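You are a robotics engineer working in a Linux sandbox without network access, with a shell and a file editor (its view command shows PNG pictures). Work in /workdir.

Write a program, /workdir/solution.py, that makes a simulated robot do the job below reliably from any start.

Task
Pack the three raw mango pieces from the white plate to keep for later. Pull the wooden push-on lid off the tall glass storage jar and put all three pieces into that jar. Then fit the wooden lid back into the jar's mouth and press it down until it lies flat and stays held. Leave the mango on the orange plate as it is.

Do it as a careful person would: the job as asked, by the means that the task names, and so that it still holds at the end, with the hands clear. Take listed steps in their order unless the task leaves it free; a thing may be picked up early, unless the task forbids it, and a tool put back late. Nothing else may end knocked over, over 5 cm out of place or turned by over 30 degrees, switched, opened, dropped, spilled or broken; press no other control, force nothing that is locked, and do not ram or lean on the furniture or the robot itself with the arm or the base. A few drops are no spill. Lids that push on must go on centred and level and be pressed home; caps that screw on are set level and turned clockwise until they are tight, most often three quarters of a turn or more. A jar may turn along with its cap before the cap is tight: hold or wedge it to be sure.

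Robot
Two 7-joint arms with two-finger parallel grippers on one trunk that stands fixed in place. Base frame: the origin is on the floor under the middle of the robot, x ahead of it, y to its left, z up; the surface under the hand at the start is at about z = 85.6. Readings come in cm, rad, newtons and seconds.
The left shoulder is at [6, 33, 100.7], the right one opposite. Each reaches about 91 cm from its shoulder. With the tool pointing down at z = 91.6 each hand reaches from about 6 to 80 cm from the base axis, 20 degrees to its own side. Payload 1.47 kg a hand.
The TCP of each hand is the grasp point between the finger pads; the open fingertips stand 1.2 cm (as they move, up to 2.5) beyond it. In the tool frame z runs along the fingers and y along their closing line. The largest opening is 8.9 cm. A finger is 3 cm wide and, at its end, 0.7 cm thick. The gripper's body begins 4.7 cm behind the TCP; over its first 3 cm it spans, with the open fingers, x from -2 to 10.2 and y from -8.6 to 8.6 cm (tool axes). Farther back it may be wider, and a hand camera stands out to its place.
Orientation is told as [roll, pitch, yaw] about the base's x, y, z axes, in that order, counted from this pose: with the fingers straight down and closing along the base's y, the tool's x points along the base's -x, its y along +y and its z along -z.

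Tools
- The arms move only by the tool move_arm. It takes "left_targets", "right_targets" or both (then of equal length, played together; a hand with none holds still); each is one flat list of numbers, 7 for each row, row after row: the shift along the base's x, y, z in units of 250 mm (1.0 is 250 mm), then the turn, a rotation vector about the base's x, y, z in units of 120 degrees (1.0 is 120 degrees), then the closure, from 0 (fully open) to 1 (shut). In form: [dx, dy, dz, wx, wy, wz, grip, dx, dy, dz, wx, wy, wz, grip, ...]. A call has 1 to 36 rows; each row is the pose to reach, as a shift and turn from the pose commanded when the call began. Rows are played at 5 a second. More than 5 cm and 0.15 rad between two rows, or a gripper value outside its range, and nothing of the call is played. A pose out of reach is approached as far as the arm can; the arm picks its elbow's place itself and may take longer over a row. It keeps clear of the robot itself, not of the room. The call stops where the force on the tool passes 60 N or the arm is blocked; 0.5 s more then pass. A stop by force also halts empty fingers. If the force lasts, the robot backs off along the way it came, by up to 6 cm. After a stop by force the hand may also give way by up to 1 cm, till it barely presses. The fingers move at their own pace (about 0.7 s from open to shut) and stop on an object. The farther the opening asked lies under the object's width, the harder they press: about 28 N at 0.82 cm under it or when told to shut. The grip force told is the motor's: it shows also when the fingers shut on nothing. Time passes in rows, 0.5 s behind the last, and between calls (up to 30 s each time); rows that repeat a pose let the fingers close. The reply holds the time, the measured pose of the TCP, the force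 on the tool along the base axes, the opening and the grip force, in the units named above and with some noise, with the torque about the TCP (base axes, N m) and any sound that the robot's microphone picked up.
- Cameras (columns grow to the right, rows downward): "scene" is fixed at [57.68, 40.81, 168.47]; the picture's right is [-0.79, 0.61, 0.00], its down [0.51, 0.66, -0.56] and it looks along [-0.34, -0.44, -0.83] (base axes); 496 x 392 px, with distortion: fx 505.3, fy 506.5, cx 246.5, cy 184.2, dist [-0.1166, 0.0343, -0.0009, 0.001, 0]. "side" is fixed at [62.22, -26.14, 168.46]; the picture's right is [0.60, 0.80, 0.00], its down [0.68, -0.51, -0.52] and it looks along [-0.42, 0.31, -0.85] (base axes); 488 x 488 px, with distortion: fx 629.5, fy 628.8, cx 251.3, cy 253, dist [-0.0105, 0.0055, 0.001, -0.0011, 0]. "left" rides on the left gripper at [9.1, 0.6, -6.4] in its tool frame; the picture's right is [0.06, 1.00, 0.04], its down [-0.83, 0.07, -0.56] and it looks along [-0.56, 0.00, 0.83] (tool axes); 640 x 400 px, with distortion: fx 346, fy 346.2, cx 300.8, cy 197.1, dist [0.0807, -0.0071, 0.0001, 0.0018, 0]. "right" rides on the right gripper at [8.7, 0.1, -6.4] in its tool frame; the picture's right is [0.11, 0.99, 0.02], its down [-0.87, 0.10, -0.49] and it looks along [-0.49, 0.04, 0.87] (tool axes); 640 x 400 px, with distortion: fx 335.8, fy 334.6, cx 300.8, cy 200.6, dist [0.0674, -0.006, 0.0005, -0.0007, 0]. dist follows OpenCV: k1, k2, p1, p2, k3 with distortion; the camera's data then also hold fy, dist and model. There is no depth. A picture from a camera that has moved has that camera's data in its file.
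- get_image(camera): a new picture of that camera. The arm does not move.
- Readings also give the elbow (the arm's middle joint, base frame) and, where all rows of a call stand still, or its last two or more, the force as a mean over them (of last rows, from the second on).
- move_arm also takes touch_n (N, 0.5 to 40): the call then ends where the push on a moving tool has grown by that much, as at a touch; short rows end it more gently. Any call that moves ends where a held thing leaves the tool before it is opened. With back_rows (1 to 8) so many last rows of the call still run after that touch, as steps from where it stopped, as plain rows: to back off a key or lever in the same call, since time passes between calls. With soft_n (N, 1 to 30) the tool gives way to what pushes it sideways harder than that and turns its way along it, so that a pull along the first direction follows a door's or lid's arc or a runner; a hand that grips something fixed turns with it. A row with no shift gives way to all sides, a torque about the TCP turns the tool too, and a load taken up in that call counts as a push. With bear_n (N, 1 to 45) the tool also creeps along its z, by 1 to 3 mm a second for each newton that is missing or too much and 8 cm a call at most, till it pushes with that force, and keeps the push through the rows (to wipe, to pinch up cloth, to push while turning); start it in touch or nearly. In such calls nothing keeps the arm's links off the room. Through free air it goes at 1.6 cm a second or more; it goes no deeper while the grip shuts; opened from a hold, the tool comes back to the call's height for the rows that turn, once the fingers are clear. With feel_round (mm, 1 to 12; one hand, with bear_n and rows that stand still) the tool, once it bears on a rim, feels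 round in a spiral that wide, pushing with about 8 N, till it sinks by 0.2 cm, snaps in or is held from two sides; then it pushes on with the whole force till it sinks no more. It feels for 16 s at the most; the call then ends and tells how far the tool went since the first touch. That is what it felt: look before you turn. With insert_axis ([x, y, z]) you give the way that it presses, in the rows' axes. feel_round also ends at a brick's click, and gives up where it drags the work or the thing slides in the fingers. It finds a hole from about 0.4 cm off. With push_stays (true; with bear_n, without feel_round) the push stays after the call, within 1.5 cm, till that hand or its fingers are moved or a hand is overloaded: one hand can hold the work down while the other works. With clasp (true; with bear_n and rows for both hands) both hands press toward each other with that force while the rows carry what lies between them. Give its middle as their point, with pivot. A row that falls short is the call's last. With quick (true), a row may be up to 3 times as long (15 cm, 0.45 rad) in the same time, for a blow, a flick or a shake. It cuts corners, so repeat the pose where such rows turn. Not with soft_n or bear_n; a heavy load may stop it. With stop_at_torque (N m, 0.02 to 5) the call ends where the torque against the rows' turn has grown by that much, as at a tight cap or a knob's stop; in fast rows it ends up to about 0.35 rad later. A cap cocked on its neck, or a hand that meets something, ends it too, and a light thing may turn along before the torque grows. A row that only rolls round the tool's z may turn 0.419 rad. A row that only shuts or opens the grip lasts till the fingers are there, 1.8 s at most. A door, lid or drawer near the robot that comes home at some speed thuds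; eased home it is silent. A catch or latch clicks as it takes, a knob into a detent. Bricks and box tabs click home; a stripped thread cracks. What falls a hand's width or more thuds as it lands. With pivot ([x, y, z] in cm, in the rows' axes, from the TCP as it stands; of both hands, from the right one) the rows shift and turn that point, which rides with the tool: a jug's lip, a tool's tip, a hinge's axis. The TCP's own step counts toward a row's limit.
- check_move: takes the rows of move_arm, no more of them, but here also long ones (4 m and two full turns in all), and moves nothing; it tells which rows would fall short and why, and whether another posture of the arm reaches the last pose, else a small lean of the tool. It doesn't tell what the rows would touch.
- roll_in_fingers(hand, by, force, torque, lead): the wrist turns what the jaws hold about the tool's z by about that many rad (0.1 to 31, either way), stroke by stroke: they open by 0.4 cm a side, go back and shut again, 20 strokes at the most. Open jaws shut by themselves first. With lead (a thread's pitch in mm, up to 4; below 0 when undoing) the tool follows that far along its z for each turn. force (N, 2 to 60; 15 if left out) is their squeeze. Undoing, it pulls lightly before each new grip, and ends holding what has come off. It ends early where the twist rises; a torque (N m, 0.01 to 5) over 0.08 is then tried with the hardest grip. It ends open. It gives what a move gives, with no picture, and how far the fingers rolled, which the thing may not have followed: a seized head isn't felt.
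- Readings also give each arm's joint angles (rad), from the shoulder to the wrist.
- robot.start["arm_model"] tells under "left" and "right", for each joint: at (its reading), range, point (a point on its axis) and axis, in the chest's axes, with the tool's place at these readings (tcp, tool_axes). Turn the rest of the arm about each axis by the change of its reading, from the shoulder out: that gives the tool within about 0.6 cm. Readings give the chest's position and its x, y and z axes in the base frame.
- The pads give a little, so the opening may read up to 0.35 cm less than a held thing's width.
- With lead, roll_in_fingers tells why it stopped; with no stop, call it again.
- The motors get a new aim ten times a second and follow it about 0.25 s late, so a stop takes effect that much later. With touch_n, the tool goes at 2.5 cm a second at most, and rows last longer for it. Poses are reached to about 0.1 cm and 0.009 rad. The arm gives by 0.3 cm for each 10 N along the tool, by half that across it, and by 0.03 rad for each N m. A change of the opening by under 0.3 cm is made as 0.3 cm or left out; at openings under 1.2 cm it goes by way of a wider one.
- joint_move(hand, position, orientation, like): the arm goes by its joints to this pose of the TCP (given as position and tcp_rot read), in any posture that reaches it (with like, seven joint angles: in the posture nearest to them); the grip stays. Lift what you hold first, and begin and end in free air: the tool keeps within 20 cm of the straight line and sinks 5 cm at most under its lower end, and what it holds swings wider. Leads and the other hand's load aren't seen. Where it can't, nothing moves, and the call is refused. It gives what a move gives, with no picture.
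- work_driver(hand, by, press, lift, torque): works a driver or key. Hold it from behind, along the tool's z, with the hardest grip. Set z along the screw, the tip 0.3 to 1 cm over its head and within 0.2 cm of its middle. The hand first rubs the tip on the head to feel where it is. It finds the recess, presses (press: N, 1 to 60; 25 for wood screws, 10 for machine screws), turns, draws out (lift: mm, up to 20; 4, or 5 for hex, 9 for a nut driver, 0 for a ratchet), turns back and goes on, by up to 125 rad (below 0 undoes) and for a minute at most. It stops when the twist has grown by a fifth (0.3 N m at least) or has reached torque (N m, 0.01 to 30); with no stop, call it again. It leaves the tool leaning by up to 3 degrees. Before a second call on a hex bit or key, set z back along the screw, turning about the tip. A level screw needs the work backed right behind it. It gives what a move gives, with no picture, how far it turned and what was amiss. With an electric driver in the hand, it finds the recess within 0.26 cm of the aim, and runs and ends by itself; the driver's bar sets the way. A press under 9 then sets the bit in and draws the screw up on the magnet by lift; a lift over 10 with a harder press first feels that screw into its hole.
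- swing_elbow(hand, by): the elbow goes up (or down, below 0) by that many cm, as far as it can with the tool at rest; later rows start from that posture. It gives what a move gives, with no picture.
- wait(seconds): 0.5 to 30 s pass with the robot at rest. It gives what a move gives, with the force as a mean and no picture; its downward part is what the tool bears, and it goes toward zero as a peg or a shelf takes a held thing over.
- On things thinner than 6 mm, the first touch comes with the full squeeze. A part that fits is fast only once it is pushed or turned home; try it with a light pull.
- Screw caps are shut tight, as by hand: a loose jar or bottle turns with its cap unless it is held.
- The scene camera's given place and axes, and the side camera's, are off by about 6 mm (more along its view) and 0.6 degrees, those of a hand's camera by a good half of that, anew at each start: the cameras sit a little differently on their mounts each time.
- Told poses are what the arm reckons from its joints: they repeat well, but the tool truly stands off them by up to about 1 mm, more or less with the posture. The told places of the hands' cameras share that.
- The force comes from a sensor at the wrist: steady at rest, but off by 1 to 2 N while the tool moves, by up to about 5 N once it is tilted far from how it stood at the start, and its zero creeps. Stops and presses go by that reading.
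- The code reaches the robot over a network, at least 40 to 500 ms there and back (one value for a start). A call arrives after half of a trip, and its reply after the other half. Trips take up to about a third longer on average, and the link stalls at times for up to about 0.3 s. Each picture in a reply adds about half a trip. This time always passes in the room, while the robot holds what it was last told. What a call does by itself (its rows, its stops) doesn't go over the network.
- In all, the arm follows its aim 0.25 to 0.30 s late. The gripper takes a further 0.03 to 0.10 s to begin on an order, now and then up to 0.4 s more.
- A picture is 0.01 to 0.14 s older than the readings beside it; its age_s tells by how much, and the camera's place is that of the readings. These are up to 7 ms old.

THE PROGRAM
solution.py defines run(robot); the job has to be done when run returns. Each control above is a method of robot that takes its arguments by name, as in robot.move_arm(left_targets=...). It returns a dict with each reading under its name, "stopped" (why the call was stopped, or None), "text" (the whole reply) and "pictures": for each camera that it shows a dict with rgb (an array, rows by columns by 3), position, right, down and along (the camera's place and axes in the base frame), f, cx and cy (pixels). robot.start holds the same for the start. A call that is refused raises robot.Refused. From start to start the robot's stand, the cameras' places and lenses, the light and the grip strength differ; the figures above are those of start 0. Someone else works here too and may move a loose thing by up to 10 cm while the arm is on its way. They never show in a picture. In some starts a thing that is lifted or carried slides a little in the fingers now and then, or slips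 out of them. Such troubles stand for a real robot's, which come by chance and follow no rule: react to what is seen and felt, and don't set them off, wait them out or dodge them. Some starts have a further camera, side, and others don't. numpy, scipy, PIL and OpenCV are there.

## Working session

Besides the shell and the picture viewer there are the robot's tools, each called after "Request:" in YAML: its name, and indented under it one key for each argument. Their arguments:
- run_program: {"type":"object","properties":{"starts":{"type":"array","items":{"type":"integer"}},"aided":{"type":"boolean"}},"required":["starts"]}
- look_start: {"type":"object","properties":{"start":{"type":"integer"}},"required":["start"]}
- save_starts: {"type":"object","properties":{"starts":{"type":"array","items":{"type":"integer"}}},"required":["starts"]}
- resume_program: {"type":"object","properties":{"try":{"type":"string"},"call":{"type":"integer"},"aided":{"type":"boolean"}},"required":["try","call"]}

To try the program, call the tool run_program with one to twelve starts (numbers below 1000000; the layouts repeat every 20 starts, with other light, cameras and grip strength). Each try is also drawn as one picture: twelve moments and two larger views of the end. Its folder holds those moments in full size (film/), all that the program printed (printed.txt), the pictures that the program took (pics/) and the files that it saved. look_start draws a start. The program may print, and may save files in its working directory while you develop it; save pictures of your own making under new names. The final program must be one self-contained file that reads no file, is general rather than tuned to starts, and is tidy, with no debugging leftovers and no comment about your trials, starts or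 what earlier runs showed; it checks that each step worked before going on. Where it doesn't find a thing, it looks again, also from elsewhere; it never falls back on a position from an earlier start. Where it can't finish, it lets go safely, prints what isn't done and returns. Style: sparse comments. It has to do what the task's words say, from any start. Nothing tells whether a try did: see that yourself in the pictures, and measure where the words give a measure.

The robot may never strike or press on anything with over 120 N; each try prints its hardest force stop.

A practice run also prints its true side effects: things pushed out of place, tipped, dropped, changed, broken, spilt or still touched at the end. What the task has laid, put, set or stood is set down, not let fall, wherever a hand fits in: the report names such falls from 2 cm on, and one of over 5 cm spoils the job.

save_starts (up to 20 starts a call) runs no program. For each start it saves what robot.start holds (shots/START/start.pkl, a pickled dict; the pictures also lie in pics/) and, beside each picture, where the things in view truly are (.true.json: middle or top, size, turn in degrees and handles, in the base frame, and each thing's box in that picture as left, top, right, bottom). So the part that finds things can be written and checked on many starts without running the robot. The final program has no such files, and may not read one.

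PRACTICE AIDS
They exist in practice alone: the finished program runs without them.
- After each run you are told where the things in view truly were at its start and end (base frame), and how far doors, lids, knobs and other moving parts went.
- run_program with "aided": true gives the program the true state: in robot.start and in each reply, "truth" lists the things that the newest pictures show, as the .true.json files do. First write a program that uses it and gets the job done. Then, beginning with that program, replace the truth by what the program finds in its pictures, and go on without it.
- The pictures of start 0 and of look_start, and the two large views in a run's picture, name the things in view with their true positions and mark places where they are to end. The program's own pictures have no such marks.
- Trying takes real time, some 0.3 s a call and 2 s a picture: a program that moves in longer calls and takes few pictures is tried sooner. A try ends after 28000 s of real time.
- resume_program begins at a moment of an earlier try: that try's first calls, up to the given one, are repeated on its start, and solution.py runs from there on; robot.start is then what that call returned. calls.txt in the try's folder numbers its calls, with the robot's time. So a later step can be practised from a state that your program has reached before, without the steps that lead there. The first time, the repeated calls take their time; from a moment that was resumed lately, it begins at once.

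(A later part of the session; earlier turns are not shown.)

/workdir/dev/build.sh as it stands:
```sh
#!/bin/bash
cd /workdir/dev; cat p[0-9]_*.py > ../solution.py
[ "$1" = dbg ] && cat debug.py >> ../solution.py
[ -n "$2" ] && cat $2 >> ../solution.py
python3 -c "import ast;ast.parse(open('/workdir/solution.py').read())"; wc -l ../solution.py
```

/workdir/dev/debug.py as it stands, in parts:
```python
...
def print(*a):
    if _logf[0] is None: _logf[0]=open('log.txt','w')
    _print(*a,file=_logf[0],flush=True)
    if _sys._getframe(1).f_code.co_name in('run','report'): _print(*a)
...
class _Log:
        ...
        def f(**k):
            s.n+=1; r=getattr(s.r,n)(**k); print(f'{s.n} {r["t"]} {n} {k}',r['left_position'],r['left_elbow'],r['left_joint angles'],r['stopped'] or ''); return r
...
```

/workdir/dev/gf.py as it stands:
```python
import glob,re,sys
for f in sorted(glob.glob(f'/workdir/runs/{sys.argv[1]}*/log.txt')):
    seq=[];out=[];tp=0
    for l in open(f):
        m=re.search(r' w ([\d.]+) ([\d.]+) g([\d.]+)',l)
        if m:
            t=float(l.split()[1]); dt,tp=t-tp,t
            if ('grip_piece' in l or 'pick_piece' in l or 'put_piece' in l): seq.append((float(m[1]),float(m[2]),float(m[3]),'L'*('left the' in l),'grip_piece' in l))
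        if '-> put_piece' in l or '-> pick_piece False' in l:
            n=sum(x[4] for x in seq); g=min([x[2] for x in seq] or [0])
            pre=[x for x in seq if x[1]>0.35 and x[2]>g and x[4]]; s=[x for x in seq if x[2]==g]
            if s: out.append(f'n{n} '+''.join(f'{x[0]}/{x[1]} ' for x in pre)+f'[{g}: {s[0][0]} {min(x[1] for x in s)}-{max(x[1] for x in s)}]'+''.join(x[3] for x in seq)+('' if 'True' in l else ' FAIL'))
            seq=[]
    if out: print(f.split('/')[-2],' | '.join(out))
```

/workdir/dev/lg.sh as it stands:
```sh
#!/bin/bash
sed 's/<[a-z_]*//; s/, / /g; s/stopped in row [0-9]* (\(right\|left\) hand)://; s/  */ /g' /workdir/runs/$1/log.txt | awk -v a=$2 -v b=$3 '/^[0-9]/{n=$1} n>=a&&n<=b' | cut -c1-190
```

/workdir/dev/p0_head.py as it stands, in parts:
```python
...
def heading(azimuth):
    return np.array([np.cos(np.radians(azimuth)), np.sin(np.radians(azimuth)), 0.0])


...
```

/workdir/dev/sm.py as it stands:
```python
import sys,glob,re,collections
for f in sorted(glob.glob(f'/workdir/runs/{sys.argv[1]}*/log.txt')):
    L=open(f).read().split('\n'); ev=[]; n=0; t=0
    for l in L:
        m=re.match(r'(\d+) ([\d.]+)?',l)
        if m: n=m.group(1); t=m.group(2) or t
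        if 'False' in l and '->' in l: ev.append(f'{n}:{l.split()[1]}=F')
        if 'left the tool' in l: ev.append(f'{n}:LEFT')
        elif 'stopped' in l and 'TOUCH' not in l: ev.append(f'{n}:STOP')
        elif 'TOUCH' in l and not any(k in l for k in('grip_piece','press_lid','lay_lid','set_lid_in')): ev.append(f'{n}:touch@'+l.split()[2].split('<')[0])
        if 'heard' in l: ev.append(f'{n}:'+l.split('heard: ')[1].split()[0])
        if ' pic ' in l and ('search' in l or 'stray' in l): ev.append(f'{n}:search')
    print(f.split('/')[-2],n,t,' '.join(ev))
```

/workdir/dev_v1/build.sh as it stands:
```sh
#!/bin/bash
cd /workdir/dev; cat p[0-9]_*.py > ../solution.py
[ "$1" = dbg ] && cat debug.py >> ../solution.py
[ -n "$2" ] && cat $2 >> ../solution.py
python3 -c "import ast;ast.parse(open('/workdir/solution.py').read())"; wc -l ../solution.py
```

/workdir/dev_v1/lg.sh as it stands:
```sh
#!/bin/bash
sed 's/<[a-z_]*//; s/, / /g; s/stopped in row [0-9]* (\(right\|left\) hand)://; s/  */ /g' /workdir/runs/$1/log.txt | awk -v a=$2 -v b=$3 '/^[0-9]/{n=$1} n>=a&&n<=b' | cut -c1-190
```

Request:
run_program:
  starts: [100,101,102,103,104,105,106,107,108,109]

```text
start 100: the program ran to its end; ended at 245 s after 144 calls; force stops 0; side effects: none; picture: runs/032_start100/film.png
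truly, at the start (base frame, cm): glass storage jar middle [39.0, 11.0, 91.3], turned -77.0 degrees; raw mango piece middle [37.0, -5.6, 87.0], turned -69.0 degrees; raw mango piece middle [42.3, -11.1, 86.8], turned -69.0 degrees; raw mango piece middle [35.4, -12.7, 86.8], turned -69.0 degrees; lid middle [39.0, 11.0, 97.3], turned -77.0 degrees; raw mango piece middle [52.3, 24.3, 87.5], turned 97.0 degrees; raw mango piece middle [53.7, 22.3, 87.4], turned 113.0 degrees; raw mango piece middle [51.6, 23.2, 86.7], turned -68.0 degrees; raw mango piece middle [51.3, 25.2, 86.7], turned 117.0 degrees; raw mango piece middle [53.3, 20.8, 86.7], turned -118.0 degrees; raw mango piece middle [54.6, 20.5, 87.3], turned -149.0 degrees; raw mango piece middle [52.6, 23.7, 86.5], turned -64.0 degrees; raw mango piece middle [53.4, 26.0, 87.3], turned -13.0 degrees; raw mango piece middle [52.6, 25.1, 86.6], turned -178.0 degrees; raw mango piece middle [51.4, 27.2, 86.6], turned 67.0 degrees; raw mango piece middle [53.9, 22.7, 86.5], turned -121.0 degrees
truly, at the end (base frame, cm): glass storage jar middle [39.0, 11.0, 91.3], turned -77.0 degrees; raw mango piece middle [39.8, 10.9, 86.6], turned -77.0 degrees; raw mango piece middle [38.4, 10.9, 86.7], turned -82.0 degrees; raw mango piece middle [39.7, 8.1, 86.5], turned 80.0 degrees; lid middle [39.0, 11.0, 97.3], turned -77.0 degrees; side plate middle [38.5, -9.3, 86.6], turned -69.0 degrees; raw mango piece middle [52.3, 24.3, 87.5], turned 97.0 degrees; raw mango piece middle [51.3, 25.2, 86.7], turned 117.0 degrees; raw mango piece middle [51.6, 23.2, 86.7], turned -68.0 degrees; raw mango piece middle [53.7, 22.3, 87.4], turned 113.0 degrees; raw mango piece middle [51.4, 27.2, 86.6], turned 67.0 degrees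; raw mango piece middle [52.6, 23.7, 86.5], turned -64.0 degrees; raw mango piece middle [53.3, 20.8, 86.7], turned -118.0 degrees; raw mango piece middle [52.6, 25.1, 86.6], turned -178.0 degrees; raw mango piece middle [53.4, 26.0, 87.3], turned -13.0 degrees; raw mango piece middle [54.6, 20.5, 87.3], turned -149.0 degrees
The mango is packed and the lid is home.

start 101: the program ran to its end; ended at 302 s after 158 calls; force stops 0; side effects: none; picture: runs/032_start101/film.png
truly, at the start (base frame, cm): glass storage jar middle [58.2, 4.7, 91.1], turned -93.0 degrees; raw mango piece middle [55.2, -17.2, 86.7], turned -77.0 degrees; raw mango piece middle [59.7, -23.4, 86.6], turned -77.0 degrees; raw mango piece middle [52.6, -23.9, 86.6], turned -77.0 degrees; lid middle [58.2, 4.7, 97.1], turned -93.0 degrees; side plate middle [56.1, -21.1, 86.4], turned -77.0 degrees
truly, at the end (base frame, cm): glass storage jar middle [58.2, 4.7, 91.1], turned -92.0 degrees; raw mango piece middle [60.3, 3.3, 86.6], turned -74.0 degrees; raw mango piece middle [55.5, 5.8, 86.3], turned -143.0 degrees; raw mango piece middle [58.9, 3.7, 86.5], turned -125.0 degrees; lid middle [58.2, 4.7, 97.1], turned -97.0 degrees; side plate middle [56.1, -21.1, 86.4], turned -77.0 degrees; raw mango piece middle [73.2, 16.1, 87.2], turned 92.0 degrees; raw mango piece middle [72.3, 17.1, 86.5], turned 112.0 degrees; raw mango piece middle [72.4, 15.1, 86.5], turned -73.0 degrees; pickle jar lid middle [77.8, -22.8, 95.0], turned -141.0 degrees; raw mango piece middle [72.6, 19.1, 86.4], turned 62.0 degrees; raw mango piece middle [74.4, 14.1, 87.2], turned 108.0 degrees; raw mango piece middle [73.5, 15.5, 86.3], turned -69.0 degrees; raw mango piece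 middle [73.8, 12.5, 86.4], turned -123.0 degrees; raw mango piece middle [73.6, 16.9, 86.4], turned 177.0 degrees; raw mango piece middle [74.4, 17.7, 87.0], turned -18.0 degrees
truly, parts that move: kitchen scale tare button slides from 0 (shut) to 2 (open) mm: -0 at the start, -0 to -0 on the way, -0 at the end
The mango is packed and the lid is home.

start 102: the program ran to its end; ended at 275 s after 140 calls; force stops 0; side effects: none; picture: runs/032_start102/film.png
truly, at the start (base frame, cm): glass storage jar middle [40.6, -0.9, 92.5], turned -88.0 degrees; raw mango piece middle [36.7, -18.7, 88.1], turned -95.0 degrees; raw mango piece middle [39.1, -26.0, 87.9], turned -95.0 degrees; raw mango piece middle [32.2, -24.3, 87.9], turned -95.0 degrees; lid middle [40.6, -0.9, 98.5], turned -88.0 degrees; side plate middle [36.4, -22.7, 87.8], turned -95.0 degrees; pickle jar lid middle [55.6, -30.1, 96.3], turned -79.0 degrees; raw mango piece middle [55.6, 7.7, 87.8], turned -81.0 degrees; raw mango piece middle [56.6, 8.7, 88.6], turned 85.0 degrees; raw mango piece middle [55.7, 9.7, 87.9], turned 104.0 degrees; raw mango piece middle [57.5, 6.5, 88.6], turned 101.0 degrees; raw mango piece middle [56.7, 5.0, 87.8], turned -131.0 degrees; raw mango piece middle [58.0, 4.4, 88.4], turned -161.0 degrees; raw mango piece middle [56.7, 8.0, 87.7], turned -77.0 degrees; raw mango piece middle [56.3, 11.7, 87.7], turned 55.0 degrees; raw mango piece middle [57.0, 9.4, 87.7], turned 170.0 degrees
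truly, at the end (base frame, cm): glass storage jar middle [40.7, -0.8, 92.5], turned -88.0 degrees; raw mango piece middle [41.1, -1.0, 88.0], turned -88.0 degrees; raw mango piece middle [38.2, 0.3, 87.7], turned 124.0 degrees; raw mango piece middle [39.8, 0.7, 88.0], turned -109.0 degrees; lid middle [40.7, -0.8, 98.5], turned -88.0 degrees; side plate middle [36.4, -22.7, 87.8], turned -95.0 degrees; raw mango piece middle [56.6, 8.7, 88.6], turned 85.0 degrees; raw mango piece middle [55.7, 9.7, 87.9], turned 104.0 degrees; raw mango piece middle [55.6, 7.7, 87.8], turned -81.0 degrees; raw mango piece middle [56.3, 11.7, 87.7], turned 55.0 degrees; raw mango piece middle [57.5, 6.5, 88.6], turned 101.0 degrees; raw mango piece middle [56.7, 8.0, 87.7], turned -77.0 degrees; raw mango piece middle [57.0, 9.4, 87.7], turned 170.0 degrees; raw mango piece middle [56.7, 5.0, 87.8], turned -131.0 degrees; raw mango piece middle [58.0, 10.1, 88.4], turned -25.0 degrees; raw mango piece middle [58.0, 4.4, 88.4], turned -161.0 degrees
truly, parts that move: kitchen scale tare button slides from 0 (shut) to 2 (open) mm: -0 at the start, -0 to -0 on the way, -0 at the end
The mango is packed and the lid is home.

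start 103: the program ran to its end; ended at 241 s after 140 calls; force stops 0; side effects: none; picture: runs/032_start103/film.png
truly, at the start (base frame, cm): glass storage jar middle [36.3, 7.1, 92.5], turned -112.0 degrees; raw mango piece middle [32.6, -12.0, 88.1], turned -89.0 degrees; raw mango piece middle [35.7, -19.1, 88.0], turned -89.0 degrees; raw mango piece middle [28.7, -18.1, 88.0], turned -89.0 degrees; lid middle [36.3, 7.1, 98.5], turned -112.0 degrees; pickle jar lid middle [53.3, -23.5, 96.4], turned -114.0 degrees; side plate middle [32.6, -16.1, 87.8], turned -89.0 degrees; raw mango piece middle [52.5, 17.1, 88.6], turned 86.0 degrees; raw mango piece middle [51.6, 16.1, 87.8], turned -79.0 degrees; raw mango piece middle [53.5, 14.9, 88.6], turned 102.0 degrees; raw mango piece middle [51.6, 18.1, 87.9], turned 106.0 degrees; raw mango piece middle [52.8, 13.4, 87.8], turned -129.0 degrees; raw mango piece middle [54.0, 12.9, 88.5], turned -159.0 degrees; raw mango piece middle [52.7, 16.5, 87.7], turned -75.0 degrees; raw mango piece middle [52.2, 20.1, 87.8], turned 56.0 degrees; raw mango piece middle [53.8, 18.5, 88.4], turned -24.0 degrees
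truly, at the end (base frame, cm): glass storage jar middle [36.3, 7.1, 92.5], turned -111.0 degrees; raw mango piece middle [38.2, 7.2, 87.8], turned -93.0 degrees; raw mango piece middle [33.6, 6.3, 87.7], turned -120.0 degrees; raw mango piece middle [36.2, 5.9, 87.9], turned -101.0 degrees; lid middle [36.3, 7.1, 98.5], turned -111.0 degrees; side plate middle [32.7, -16.0, 87.8], turned -89.0 degrees; raw mango piece middle [52.5, 17.1, 88.6], turned 86.0 degrees; raw mango piece middle [51.6, 18.1, 87.9], turned 106.0 degrees; raw mango piece middle [51.6, 16.1, 87.8], turned -79.0 degrees; raw mango piece middle [53.5, 14.9, 88.6], turned 102.0 degrees; raw mango piece middle [52.2, 20.1, 87.8], turned 56.0 degrees; raw mango piece middle [52.7, 16.5, 87.7], turned -75.0 degrees; raw mango piece middle [52.9, 17.9, 87.8], turned 171.0 degrees; raw mango piece middle [52.8, 13.4, 87.8], turned -129.0 degrees; raw mango piece middle [53.8, 18.5, 88.4], turned -24.0 degrees; raw mango piece middle [54.0, 12.9, 88.5], turned -159.0 degrees
The mango is packed and the lid is home.

start 104: the program ran to its end; ended at 257 s after 138 calls; force stops 0; side effects: none; picture: runs/032_start104/film.png
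truly, at the start (base frame, cm): glass storage jar middle [40.4, 6.9, 90.9], turned -83.0 degrees; raw mango piece middle [38.1, -14.2, 86.5], turned -92.0 degrees; raw mango piece middle [40.8, -21.4, 86.4], turned -92.0 degrees; raw mango piece middle [33.8, -20.1, 86.4], turned -92.0 degrees; lid middle [40.4, 6.9, 96.9], turned -83.0 degrees; side plate middle [37.9, -18.2, 86.2], turned -92.0 degrees; pickle jar lid middle [58.8, -21.1, 94.7], turned -98.0 degrees; pickle jar middle [58.8, -21.1, 90.1], turned -98.0 degrees; teaspoon middle [53.5, -10.2, 85.9], turned -28.0 degrees; mixing spoon middle [55.8, -4.1, 86.1], turned -16.0 degrees
truly, at the end (base frame, cm): glass storage jar middle [40.3, 6.9, 90.9], turned -83.0 degrees; raw mango piece middle [41.6, 6.0, 86.4], turned -114.0 degrees; raw mango piece middle [37.3, 7.8, 86.2], turned -108.0 degrees; raw mango piece middle [38.7, 6.4, 86.0], turned -7.0 degrees; lid middle [40.3, 6.9, 96.9], turned -87.0 degrees; side plate middle [38.0, -18.2, 86.2], turned -92.0 degrees; raw mango piece middle [54.4, 18.9, 87.0], turned 92.0 degrees; raw mango piece middle [53.5, 19.8, 86.3], turned 112.0 degrees; raw mango piece middle [53.6, 17.8, 86.2], turned -73.0 degrees; raw mango piece middle [55.6, 16.8, 87.0], turned 108.0 degrees; raw mango piece middle [53.8, 21.8, 86.2], turned 62.0 degrees; raw mango piece middle [54.7, 18.2, 86.1], turned -69.0 degrees; raw mango piece middle [54.8, 19.7, 86.2], turned 177.0 degrees; raw mango piece middle [55.1, 15.3, 86.2], turned -123.0 degrees; raw mango piece middle [55.6, 20.4, 86.8], turned -18.0 degrees; raw mango piece middle [56.4, 14.8, 86.8], turned -153.0 degrees
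truly, parts that move: kitchen scale tare button slides from 0 (shut) to 2 (open) mm: -0 at the start, -0 to -0 on the way, -0 at the end
The mango is packed and the lid is home.

start 105: the program ran to its end; ended at 247 s after 139 calls; force stops 0; side effects: none; picture: runs/032_start105/film.png
truly, at the start (base frame, cm): glass storage jar middle [40.3, 8.9, 91.0], turned -67.0 degrees; raw mango piece middle [41.4, -9.2, 86.6], turned -91.0 degrees; raw mango piece middle [44.3, -16.4, 86.4], turned -91.0 degrees; raw mango piece middle [37.3, -15.2, 86.5], turned -91.0 degrees; lid middle [40.3, 8.9, 97.0], turned -67.0 degrees; side plate middle [41.3, -13.3, 86.3], turned -91.0 degrees; pickle jar lid middle [62.2, -16.8, 94.8], turned -48.0 degrees; raw mango piece middle [54.7, 23.2, 87.1], turned 97.0 degrees; raw mango piece middle [54.0, 22.1, 86.3], turned -69.0 degrees; raw mango piece middle [53.7, 24.0, 86.4], turned 116.0 degrees; raw mango piece middle [56.1, 21.2, 87.1], turned 113.0 degrees; raw mango piece middle [55.6, 19.7, 86.3], turned -119.0 degrees; raw mango piece middle [57.0, 19.3, 86.9], turned -149.0 degrees; raw mango piece middle [53.9, 26.1, 86.2], turned 66.0 degrees; raw mango piece middle [55.0, 22.6, 86.2], turned -65.0 degrees; raw mango piece middle [55.8, 24.9, 86.9], turned -14.0 degrees
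truly, at the end (base frame, cm): glass storage jar middle [40.3, 9.0, 91.0], turned -66.0 degrees; raw mango piece middle [40.5, 8.8, 86.5], turned -80.0 degrees; raw mango piece middle [37.3, 9.9, 86.2], turned 73.0 degrees; raw mango piece middle [38.7, 8.1, 86.5], turned 90.0 degrees; lid middle [40.3, 9.0, 97.0], turned -64.0 degrees; side plate middle [41.3, -13.2, 86.3], turned -91.0 degrees; raw mango piece middle [54.7, 23.2, 87.1], turned 97.0 degrees; raw mango piece middle [54.0, 22.1, 86.3], turned -69.0 degrees; raw mango piece middle [53.7, 24.0, 86.4], turned 116.0 degrees; raw mango piece middle [56.1, 21.2, 87.1], turned 113.0 degrees; raw mango piece middle [55.6, 19.7, 86.3], turned -119.0 degrees; raw mango piece middle [53.9, 26.1, 86.2], turned 66.0 degrees; raw mango piece middle [55.0, 22.6, 86.2], turned -65.0 degrees; raw mango piece middle [55.0, 24.0, 86.2], turned -179.0 degrees; raw mango piece middle [57.0, 19.3, 86.9], turned -149.0 degrees; raw mango piece middle [55.8, 24.9, 86.9], turned -14.0 degrees
The mango is packed and the lid is home.

start 106: the program ran to its end; ended at 239 s after 144 calls; force stops 0; side effects: none; picture: runs/032_start106/film.png
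truly, at the start (base frame, cm): glass storage jar middle [38.4, 4.5, 92.6], turned -93.0 degrees; raw mango piece middle [38.2, -15.3, 88.2], turned -88.0 degrees; raw mango piece middle [41.4, -22.3, 88.1], turned -88.0 degrees; raw mango piece middle [34.4, -21.5, 88.1], turned -88.0 degrees; lid middle [38.4, 4.5, 98.6], turned -93.0 degrees; side plate middle [38.3, -19.4, 87.9], turned -88.0 degrees; pickle jar lid middle [59.9, -22.9, 96.4], turned -30.0 degrees; raw mango piece middle [54.7, 18.0, 88.7], turned 93.0 degrees; raw mango piece middle [55.9, 15.9, 88.7], turned 109.0 degrees; raw mango piece middle [53.8, 16.9, 87.9], turned -72.0 degrees; raw mango piece middle [56.7, 14.0, 88.5], turned -153.0 degrees; raw mango piece middle [55.3, 14.4, 87.9], turned -122.0 degrees; raw mango piece middle [53.7, 18.9, 88.0], turned 112.0 degrees; raw mango piece middle [54.9, 17.4, 87.8], turned -68.0 degrees; raw mango piece middle [56.1, 16.3, 87.8], turned -125.0 degrees; raw mango piece middle [55.0, 18.8, 87.9], turned 178.0 degrees
truly, at the end (base frame, cm): glass storage jar middle [38.3, 4.6, 92.6], turned -93.0 degrees; raw mango piece middle [39.1, 1.8, 88.1], turned -79.0 degrees; raw mango piece middle [37.2, 7.2, 87.9], turned -51.0 degrees; raw mango piece middle [38.3, 3.6, 88.0], turned -88.0 degrees; lid middle [38.3, 4.6, 98.6], turned -93.0 degrees; side plate middle [38.4, -19.3, 87.9], turned -88.0 degrees; raw mango piece middle [54.7, 18.0, 88.7], turned 93.0 degrees; raw mango piece middle [53.8, 16.9, 87.9], turned -72.0 degrees; raw mango piece middle [53.7, 18.9, 88.0], turned 112.0 degrees; raw mango piece middle [55.9, 15.9, 88.7], turned 109.0 degrees; raw mango piece middle [54.0, 21.0, 87.9], turned 63.0 degrees; raw mango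 piece middle [55.3, 14.4, 87.9], turned -122.0 degrees; raw mango piece middle [54.9, 17.4, 87.8], turned -68.0 degrees; raw mango piece middle [55.0, 18.8, 87.9], turned 178.0 degrees; raw mango piece middle [55.8, 19.6, 88.5], turned -17.0 degrees; raw mango piece middle [56.7, 14.0, 88.5], turned -153.0 degrees
The mango is packed and the lid is home.

start 107: the program ran to its end; ended at 250 s after 142 calls; force stops 0; side effects: none; picture: runs/032_start107/film.png
truly, at the start (base frame, cm): glass storage jar middle [39.5, -0.9, 91.5], turned -103.0 degrees; raw mango piece middle [37.2, -19.1, 87.1], turned -79.0 degrees; raw mango piece middle [41.5, -25.5, 86.9], turned -79.0 degrees; raw mango piece middle [34.5, -25.8, 87.0], turned -79.0 degrees; lid middle [39.5, -0.9, 97.5], turned -103.0 degrees; raw mango piece middle [56.3, 7.3, 86.8], turned -81.0 degrees; raw mango piece middle [57.2, 8.2, 87.6], turned 84.0 degrees; raw mango piece middle [56.4, 9.3, 86.9], turned 104.0 degrees; raw mango piece middle [58.1, 6.0, 87.6], turned 100.0 degrees; raw mango piece middle [57.3, 4.6, 86.8], turned -131.0 degrees; raw mango piece middle [58.6, 4.0, 87.4], turned -161.0 degrees; raw mango piece middle [57.4, 7.6, 86.7], turned -77.0 degrees; raw mango piece middle [57.0, 11.3, 86.7], turned 54.0 degrees; raw mango piece middle [57.7, 9.0, 86.7], turned 169.0 degrees; raw mango piece middle [58.4, 6.4, 86.6], turned -134.0 degrees; side plate middle [38.0, -23.1, 86.8], turned -79.0 degrees
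truly, at the end (base frame, cm): glass storage jar middle [39.3, -0.7, 91.5], turned -103.0 degrees; raw mango piece middle [39.6, -0.8, 87.0], turned -90.0 degrees; raw mango piece middle [37.2, -0.2, 86.7], turned -77.0 degrees; raw mango piece middle [38.2, 1.2, 86.8], turned 118.0 degrees; lid middle [39.3, -0.7, 97.5], turned -106.0 degrees; side plate middle [38.0, -23.1, 86.8], turned -79.0 degrees; raw mango piece middle [56.4, 9.3, 86.9], turned 104.0 degrees; raw mango piece middle [57.2, 8.2, 87.6], turned 84.0 degrees; raw mango piece middle [56.3, 7.3, 86.8], turned -81.0 degrees; raw mango piece middle [57.0, 11.3, 86.7], turned 54.0 degrees; raw mango piece middle [58.1, 6.0, 87.6], turned 100.0 degrees; raw mango piece middle [57.4, 7.6, 86.7], turned -77.0 degrees; raw mango piece middle [57.7, 9.0, 86.7], turned 169.0 degrees; raw mango piece middle [57.3, 4.6, 86.8], turned -131.0 degrees; raw mango piece middle [58.6, 9.7, 87.4], turned -26.0 degrees; raw mango piece middle [58.3, 10.9, 86.7], turned 116.0 degrees
truly, parts that move: kitchen scale tare button slides from 0 (shut) to 2 (open) mm: -0 at the start, -0 to -0 on the way, -0 at the end
The mango is packed and the lid is home.

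start 108: the program ran to its end; ended at 243 s after 142 calls; force stops 0; side effects: none; picture: runs/032_start108/film.png
truly, at the start (base frame, cm): glass storage jar middle [36.6, 2.6, 90.8], turned -85.0 degrees; raw mango piece middle [34.2, -17.6, 86.4], turned -103.0 degrees; raw mango piece middle [35.5, -25.1, 86.2], turned -103.0 degrees; raw mango piece middle [28.9, -22.5, 86.2], turned -103.0 degrees; lid middle [36.6, 2.6, 96.8], turned -85.0 degrees; raw mango piece middle [52.5, 12.4, 86.9], turned 106.0 degrees; raw mango piece middle [53.2, 10.4, 86.7], turned -155.0 degrees; raw mango piece middle [51.4, 14.5, 86.9], turned 90.0 degrees; raw mango piece middle [51.9, 10.9, 86.1], turned -125.0 degrees; raw mango piece middle [54.3, 8.2, 86.2], turned -12.0 degrees; raw mango piece middle [50.5, 13.4, 86.1], turned -75.0 degrees; raw mango piece middle [53.8, 9.4, 85.9], turned 5.0 degrees; raw mango piece middle [54.0, 14.5, 86.8], turned 3.0 degrees; raw mango piece middle [55.4, 13.7, 86.9], turned 161.0 degrees; raw mango piece middle [53.5, 11.3, 86.0], turned 80.0 degrees; raw mango piece middle [55.0, 11.6, 86.4], turned 45.0 degrees
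truly, at the end (base frame, cm): glass storage jar middle [36.6, 2.7, 90.8], turned -84.0 degrees; raw mango piece middle [37.3, 1.8, 86.3], turned -93.0 degrees; raw mango piece middle [33.7, 2.2, 86.1], turned -49.0 degrees; raw mango piece middle [34.7, 3.1, 85.9], turned -5.0 degrees; lid middle [36.6, 2.7, 96.8], turned -84.0 degrees; side plate middle [33.3, -21.5, 86.1], turned -103.0 degrees; raw mango piece middle [51.4, 14.5, 86.9], turned 90.0 degrees; raw mango piece middle [50.5, 13.4, 86.1], turned -75.0 degrees; raw mango piece middle [50.4, 15.4, 86.2], turned 110.0 degrees; raw mango piece middle [52.5, 12.4, 86.9], turned 106.0 degrees; raw mango piece middle [50.8, 17.5, 86.0], turned 60.0 degrees; raw mango piece middle [51.6, 13.9, 86.0], turned -71.0 degrees; raw mango piece middle [51.9, 10.9, 86.1], turned -125.0 degrees; raw mango piece middle [51.7, 15.3, 86.0], turned 175.0 degrees; raw mango piece middle [52.6, 16.0, 86.7], turned -20.0 degrees; raw mango piece middle [53.2, 10.4, 86.7], turned -155.0 degrees
The mango is packed and the lid is home.

start 109: the program ran to its end; ended at 285 s after 143 calls; force stops 0; side effects: none; picture: runs/032_start109/film.png
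truly, at the start (base frame, cm): glass storage jar middle [38.0, 8.2, 91.2], turned -92.0 degrees; raw mango piece middle [37.4, -10.8, 86.8], turned -103.0 degrees; raw mango piece middle [38.8, -18.4, 86.7], turned -103.0 degrees; raw mango piece middle [32.2, -15.8, 86.7], turned -103.0 degrees; lid middle [38.0, 8.2, 97.2], turned -92.0 degrees; pickle jar lid middle [59.2, -20.5, 95.0], turned -34.0 degrees; side plate middle [36.5, -14.8, 86.5], turned -103.0 degrees; pickle jar middle [59.2, -20.5, 90.4], turned -34.0 degrees; teaspoon middle [55.2, -9.2, 86.2], turned -3.0 degrees
truly, at the end (base frame, cm): glass storage jar middle [37.8, 8.4, 91.2], turned -92.0 degrees; raw mango piece middle [38.6, 6.6, 86.7], turned -59.0 degrees; raw mango piece middle [36.0, 7.9, 86.4], turned -83.0 degrees; raw mango piece middle [37.1, 11.0, 86.3], turned 27.0 degrees; lid middle [37.8, 8.4, 97.2], turned -90.0 degrees; side plate middle [36.6, -14.7, 86.5], turned -103.0 degrees; raw mango piece middle [52.3, 20.0, 87.3], turned 95.0 degrees; raw mango piece middle [51.3, 20.8, 86.6], turned 115.0 degrees; raw mango piece middle [51.5, 18.9, 86.5], turned -70.0 degrees; raw mango piece middle [51.5, 22.9, 86.4], turned 65.0 degrees; raw mango piece middle [53.6, 18.0, 87.3], turned 111.0 degrees; raw mango piece middle [52.6, 19.4, 86.4], turned -66.0 degrees; raw mango piece middle [52.6, 20.8, 86.4], turned 180.0 degrees; raw mango piece middle [53.4, 21.6, 87.1], turned -15.0 degrees; raw mango piece middle [53.1, 16.4, 86.5], turned -120.0 degrees; raw mango piece middle [52.9, 22.7, 86.4], turned 127.0 degrees
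The mango is packed and the lid is home.
```

```bash
cd /workdir/dev; python3 gf.py 032; python3 sm.py 032; cp -r /workdir/dev /workdir/dev_v2
```

```text
032_start100 n14 1.03/0.6 [0.96: 0.99 2.5-3.6] | n13 1.22/0.7 1.22/0.4 [1.13: 1.22 1.3-2.2] | n13 1.22/1.2 1.25/0.4 [1.13: 1.22 1.6-2.0]
032_start101 n15 1.04/0.4 [0.97: 1.04 2.4-3.1] | n13 1.2/1.4 [1.13: 1.2 1.2-2.2] | n11 1.2/1.2 [1.13: 1.2 1.5-2.4]
032_start102 n14 [0.97: 1.01 2.9-3.5] | n11 1.2/0.9 [1.13: 1.2 1.3-2.2] | n11 1.23/1.0 [1.15: 1.2 1.8-2.5]
032_start103 n14 [0.97: 1.04 1.6-2.7] | n12 1.2/1.1 [1.11: 1.2 1.5-2.0] | n9 [1.17: 1.2 1.0-1.5]
032_start104 n15 1.04/1.3 [0.95: 1.0 2.6-3.1] | n10 [1.13: 1.16 1.3-2.1] | n9 2.04/0.5 1.24/0.4 [1.17: 1.2 1.5-2.2]
032_start105 n14 [1.01: 1.06 1.9-2.5] | n11 1.19/1.0 [1.11: 1.19 1.8-2.4] | n10 1.25/0.7 [1.16: 1.25 1.7-2.6]
032_start106 n14 [0.97: 1.0 2.5-2.9] | n13 1.2/0.6 1.2/1.4 [1.09: 1.2 1.8-2.2] | n12 1.2/0.5 1.2/1.3 [1.11: 1.2 1.8-2.5]
032_start107 n15 [0.97: 1.04 3.0-3.6] | n11 [1.11: 1.19 1.9-2.4] | n12 1.25/1.2 1.25/0.7 [1.16: 1.25 1.6-2.3]
032_start108 n16 1.05/0.9 [0.96: 1.05 2.3-2.7] | n11 1.19/0.9 [1.11: 1.19 1.2-2.0] | n11 1.24/0.8 [1.17: 1.24 1.4-2.1]
032_start109 n16 1.03/0.9 1.03/0.7 [0.94: 1.01 3.1-3.9] | n13 [1.13: 1.2 1.4-2.5] | n10 1.2/1.2 [1.13: 1.2 1.8-2.6]
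032_start100 144 244.9 25:pop 137:snap
032_start101 158 301.4 26:pop 138:search 140:search 147:LEFT 151:LEFT 151:snap
032_start102 140 274.4 25:pop 133:snap
032_start103 140 241.4 27:pop 132:snap 133:LEFT
032_start104 138 257.3 25:pop 131:snap
032_start105 139 247.3 25:pop 132:snap
032_start106 144 238.8 25:pop 136:snap 137:LEFT
032_start107 142 250.1 27:pop 135:snap
032_start108 142 243.3 27:pop 135:snap
032_start109 143 284.9 25:pop 136:snap
```

View /workdir/runs/032_start101/film.png

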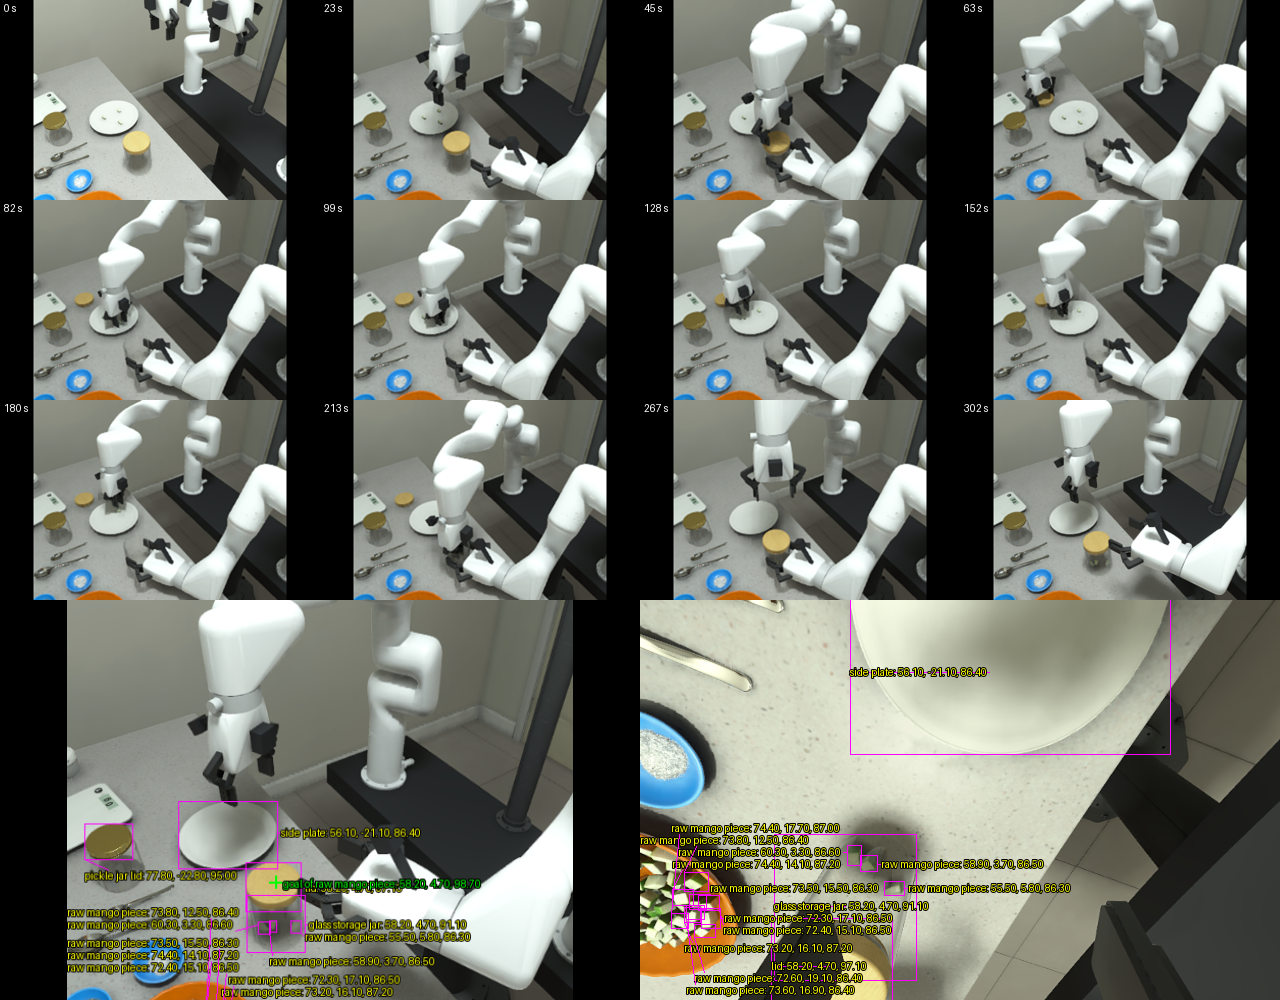

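```bash
cd /workdir/dev; ./lg.sh 032_start101 118 158 | cut -c1-170; grep -h calibrate ../runs/032_start101/log.txt; ./lg.sh 032_start101 1 30 | grep -E "track_lid|lid_in_hand"
```

```text
118 225.0 over_lid R [62.81 -38.83 103.64] [ 0 0 115] F [-0.1 0.1 0.1] w 8.83 0.0 g8.90 e 126.68 
119 231.2 over_lid R [62.87 -38.97 92.5] [ 0 0 115] F [-0.1 0.2 0.5] w 8.83 0.0 g8.90 e 126.0 
120 pic right hover_over_lid
 -> track_lid ([ 62.8 -38.84 88.04] 4.24 [0. 0. 0.] 0.97)
 -> hover_over_lid True
121 233.6 over_lid R [62.81 -38.92 89.92] [ 0 0 115] F [0.0 0.0 0.6] w 8.83 0.2 g8.90 e 125.6 
122 236.3 over_lid R [62.78 -38.88 87.37] [ 0 0 115] F [-0.1 0.0 0.3] w 8.83 0.0 g8.90 e 125.11 
123 237.7 grip_lid R [62.79 -38.88 87.45] [ 0 0 115] F [-0.3 0.0 0.6] w 8.45 21.1 g0.00 e 125.11 
124 240.3 carry_lid_over R [62.82 -38.92 90.97] [ 0 0 115] F [0.0 0.2 -0.2] w 8.45 21.2 g0.00 e 125.7 
125 241.7 carry_lid_over R [62.76 -38.9 101.56] [ 0 0 115] F [0.0 0.1 -0.6] w 8.45 20.5 g0.00 e 126.7 
126 244.6 carry_lid_over R [58.24 4.5 101.67] [ 0 0 115] F [0.2 0.2 -0.1] w 8.32 19.0 g0.00 e 120.81 
 -> carry_lid_over True
127 pic right lid_in_hand
 -> lid_in_hand [-0.13 0.14 0.48]
128 247.1 set_lid_in_mouth R [58.35 4.46 99.41] [ 0 0 115] F [-0.3 0.2 0.1] w 8.32 19.0 g0.00 e 121.09 
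129 250.2 set_lid_in_mouth R [58.29 4.54 98.52] [ 0 0 115] F [0.1 0.7 1.3] w 8.32 18.8 g0.00 e 121.31 TOUCH
130 251.6 set_lid_in_mouth R [58.32 4.37 98.44] [ 0 0 115] F [-0.1 0.1 0.1] w 8.88 0.0 g8.90 e 121.3 
131 254.2 over_lid R [58.25 4.46 102.78] [ 1 0 115] F [0.2 0.0 0.0] w 8.88 0.2 g8.90 e 120.0 
132 pic right hover_over_lid
 -> track_lid None
133 257.6 view_of R [58.37 -28.0 110.05] [ 0 0 115] F [-0.3 0.6 0.4] w 8.88 0.1 g8.90 e 128.5 
134 pic right view_of
135 260.1 view_of R [61.17 -6.85 109.87] [ -2 -1 115] F [-0.1 0.2 0.6] w 8.88 0.0 g8.90 e 123.7 
136 pic right view_of
137 263.0 view_of R [58.26 1.9 113.93] [ -7 5 160] F [-0.5 0.3 0.3] w 8.88 0.0 g8.90 e 123.42 
138 pic right view_of
139 266.7 view_of R [55.77 1.63 113.67] [-3 -5 70] F [-0.3 0.5 0.3] w 8.88 0.0 g8.90 e 124.4 
140 pic right view_of
 -> search_lid ([58.16 4.72 99.07] 4.24 [ 5.27 -6.86 0. ] 0.95)
141 269.5 over_lid R [57.84 5.12 103.6] [ -2 8 115] F [0.1 0.2 0.4] w 8.88 0.0 g8.90 e 119.9 
142 270.6 over_lid R [57.85 5.12 103.44] [ -2 8 115] F [0.2 0.2 0.5] w 8.88 0.1 g8.90 e 120.0 
143 pic right hover_over_lid
 -> track_lid ([58.08 4.68 98.95] 4.24 [ 5.83 -5.61 0. ] 0.99)
 -> hover_over_lid True
 -> set_lid_in_mouth True
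144 272.5 press_lid R [58.28 4.46 102.89] [ 1 0 115] F [0.0 0.2 0.3] w 3.01 0.1 g3.00 e 120.01 
145 274.7 press_lid R [58.3 4.52 101.75] [ 1 0 115] F [-0.3 0.3 0.5] w 3.01 0.1 g3.00 e 120.3 TOUCH
146 277.9 press_lid R [58.42 4.58 101.6] [ -1 0 115] F [0.1 0.1 22.3] w 3.17 2.7 g3.00 e 120.9 
147 279.3 press_lid R [58.27 4.41 102.41] [ 0 0 115] F [-0.3 0.2 1.0] w 3.01 0.0 g3.00 e 120.3 the held thing left the tool
148 280.7 press_lid R [58.35 4.53 105.22] [ 1 0 115] F [0.0 0.4 0.1] w 3.01 0.0 g3.00 e 118.68 
149 284.4 press_lid R [58.2 4.6 101.72] [ 0 0 115] F [-0.2 0.4 1.0] w 3.01 0.0 g3.00 e 120.51 TOUCH
150 288.2 press_lid R [58.34 4.77 101.56] [ -2 1 115] F [-2.8 0.9 34.2] w 2.88 5.1 g3.00 e 121.2 
151 289.7 press_lid R [58.22 4.52 101.9] [ 0 0 115] F [-0.2 0.1 0.7] w 2.96 0.1 g3.00 e 120.61 the held thing left the tool heard: snap
152 291.4 press_lid R [58.16 4.6 105.19] [ 0 0 115] F [0.0 0.3 0.3] w 2.96 0.1 g3.00 e 119.19 
153 293.2 over_lid R [58.26 4.57 102.95] [ 0 0 115] F [-0.1 0.3 0.4] w 8.83 0.2 g8.90 e 120.21 
154 pic right hover_over_lid
 -> track_lid ([58.16 4.75 98.44] 4.24 [0. 0. 0.] 0.93)
 -> hover_over_lid True
 -> press_lid True
155 296.2 withdraw_right R [54.16 -10.81 105.96] [ 0 0 115] F [0.1 0.2 0.3] w 8.83 0.0 g8.90 e 128.61 
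156 297.6 release_jar L [57.99 5.06 92.94] [-178 90 -63] F [0.5 -2.2 -0.3] w 8.88 0.1 g8.90 e 125.69 j [0.541 0.408 -0.384 2.26 2.187 1.4 -2.649] 
157 299.8 release_jar L [53.91 13.63 92.97] [-178 90 -63] F [0.8 -2.2 -0.5] w 8.88 0.1 g8.90 e 127.21 j [0.422 0.307 -0.485 2.429 1.984 1.529 -2.686] 
158 301.4 withdraw_left L [53.96 13.69 107.4] [ 82 90 -163] F [0.6 -1.8 -0.2] w 8.88 0.2 g8.90 e 130.3 j [0.456 -0.11 -0.464 2.414 1.836 1.229 -2.37] 
The mango is packed and the lid is home.
    -> calibrate ([-0.09  0.03 -0.22 -0.   -0.   -0.  ] 1.00)
    -> calibrate ([ 0.04  0.32 -0.42  0.   -0.    0.  ] 0.96)
 -> track_lid ([58.16 4.73 98.47] 4.24 [0. 0. 0.] 1.00)
 -> track_lid ([58.16 4.75 98.43] 4.24 [0. 0. 0.] 0.94)
 -> track_lid ([58.14 4.68 98.72] 4.24 [0. 0. 0.] 1.00)
 -> track_lid ([58.19 4.66 98.43] 4.24 [0. 0. 0.] 0.94)
25 pic right lid_in_hand
 -> lid_in_hand [ 0.01 -0.04 0.49]
```

```bash
cd /workdir/dev; cat > x_move.py <<'EOF'

# ---- experiment: beliefs go stale, as if things had been moved
_mv={}
def _off(key):
    if _mv.get(key) is None: return np.zeros(3)
    o=_mv[key]; _mv[key]=None; print('    STALE',key,o); return o
def _after(name,f):
    g=getattr(Packing,name)
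    def h(self,*a,**k):
        r=g(self,*a,**k); q=f(self,r); return r if q is None else q
    setattr(Packing,name,h)
def _a(s,r): s.jar=s.jar+_off('jar0')
def _b(s,r):
    if r: s.jar=s.jar+_off('jar1')
def _c(s,r): s.plate=s.plate+_off('plate')
def _d(s,r):
    if r and s.packed==1: return [r[0]._replace(middle=r[0].middle+_off('piece'))]+r[1:]
def _e(s,r):
    if r: s.lid=s.lid._replace(top=s.lid.top+_off('lid'))
for _n,_f in (('locate_jar',_a),('jar_stayed',_b),('parking_spot',_c),('loose_pieces',_d),('lay_lid_down',_e)): _after(_n,_f)
def report(*a): print(*a)
_run2=run
def run(robot):
    rng=np.random.default_rng(int(abs(np.sum(robot.start['pictures']['right']['position']))*1e4))
    _mv.clear()
    for k in (('jar0','jar1')[rng.integers(2)],'plate','piece','lid'): _mv[k]=(rng.uniform(3,10)*heading(rng.uniform(0,360))).round(1)
    report(dict(_mv)); _run2(robot)
EOF
./build.sh dbg x_move.py
```

```text
1232 ../solution.py
```

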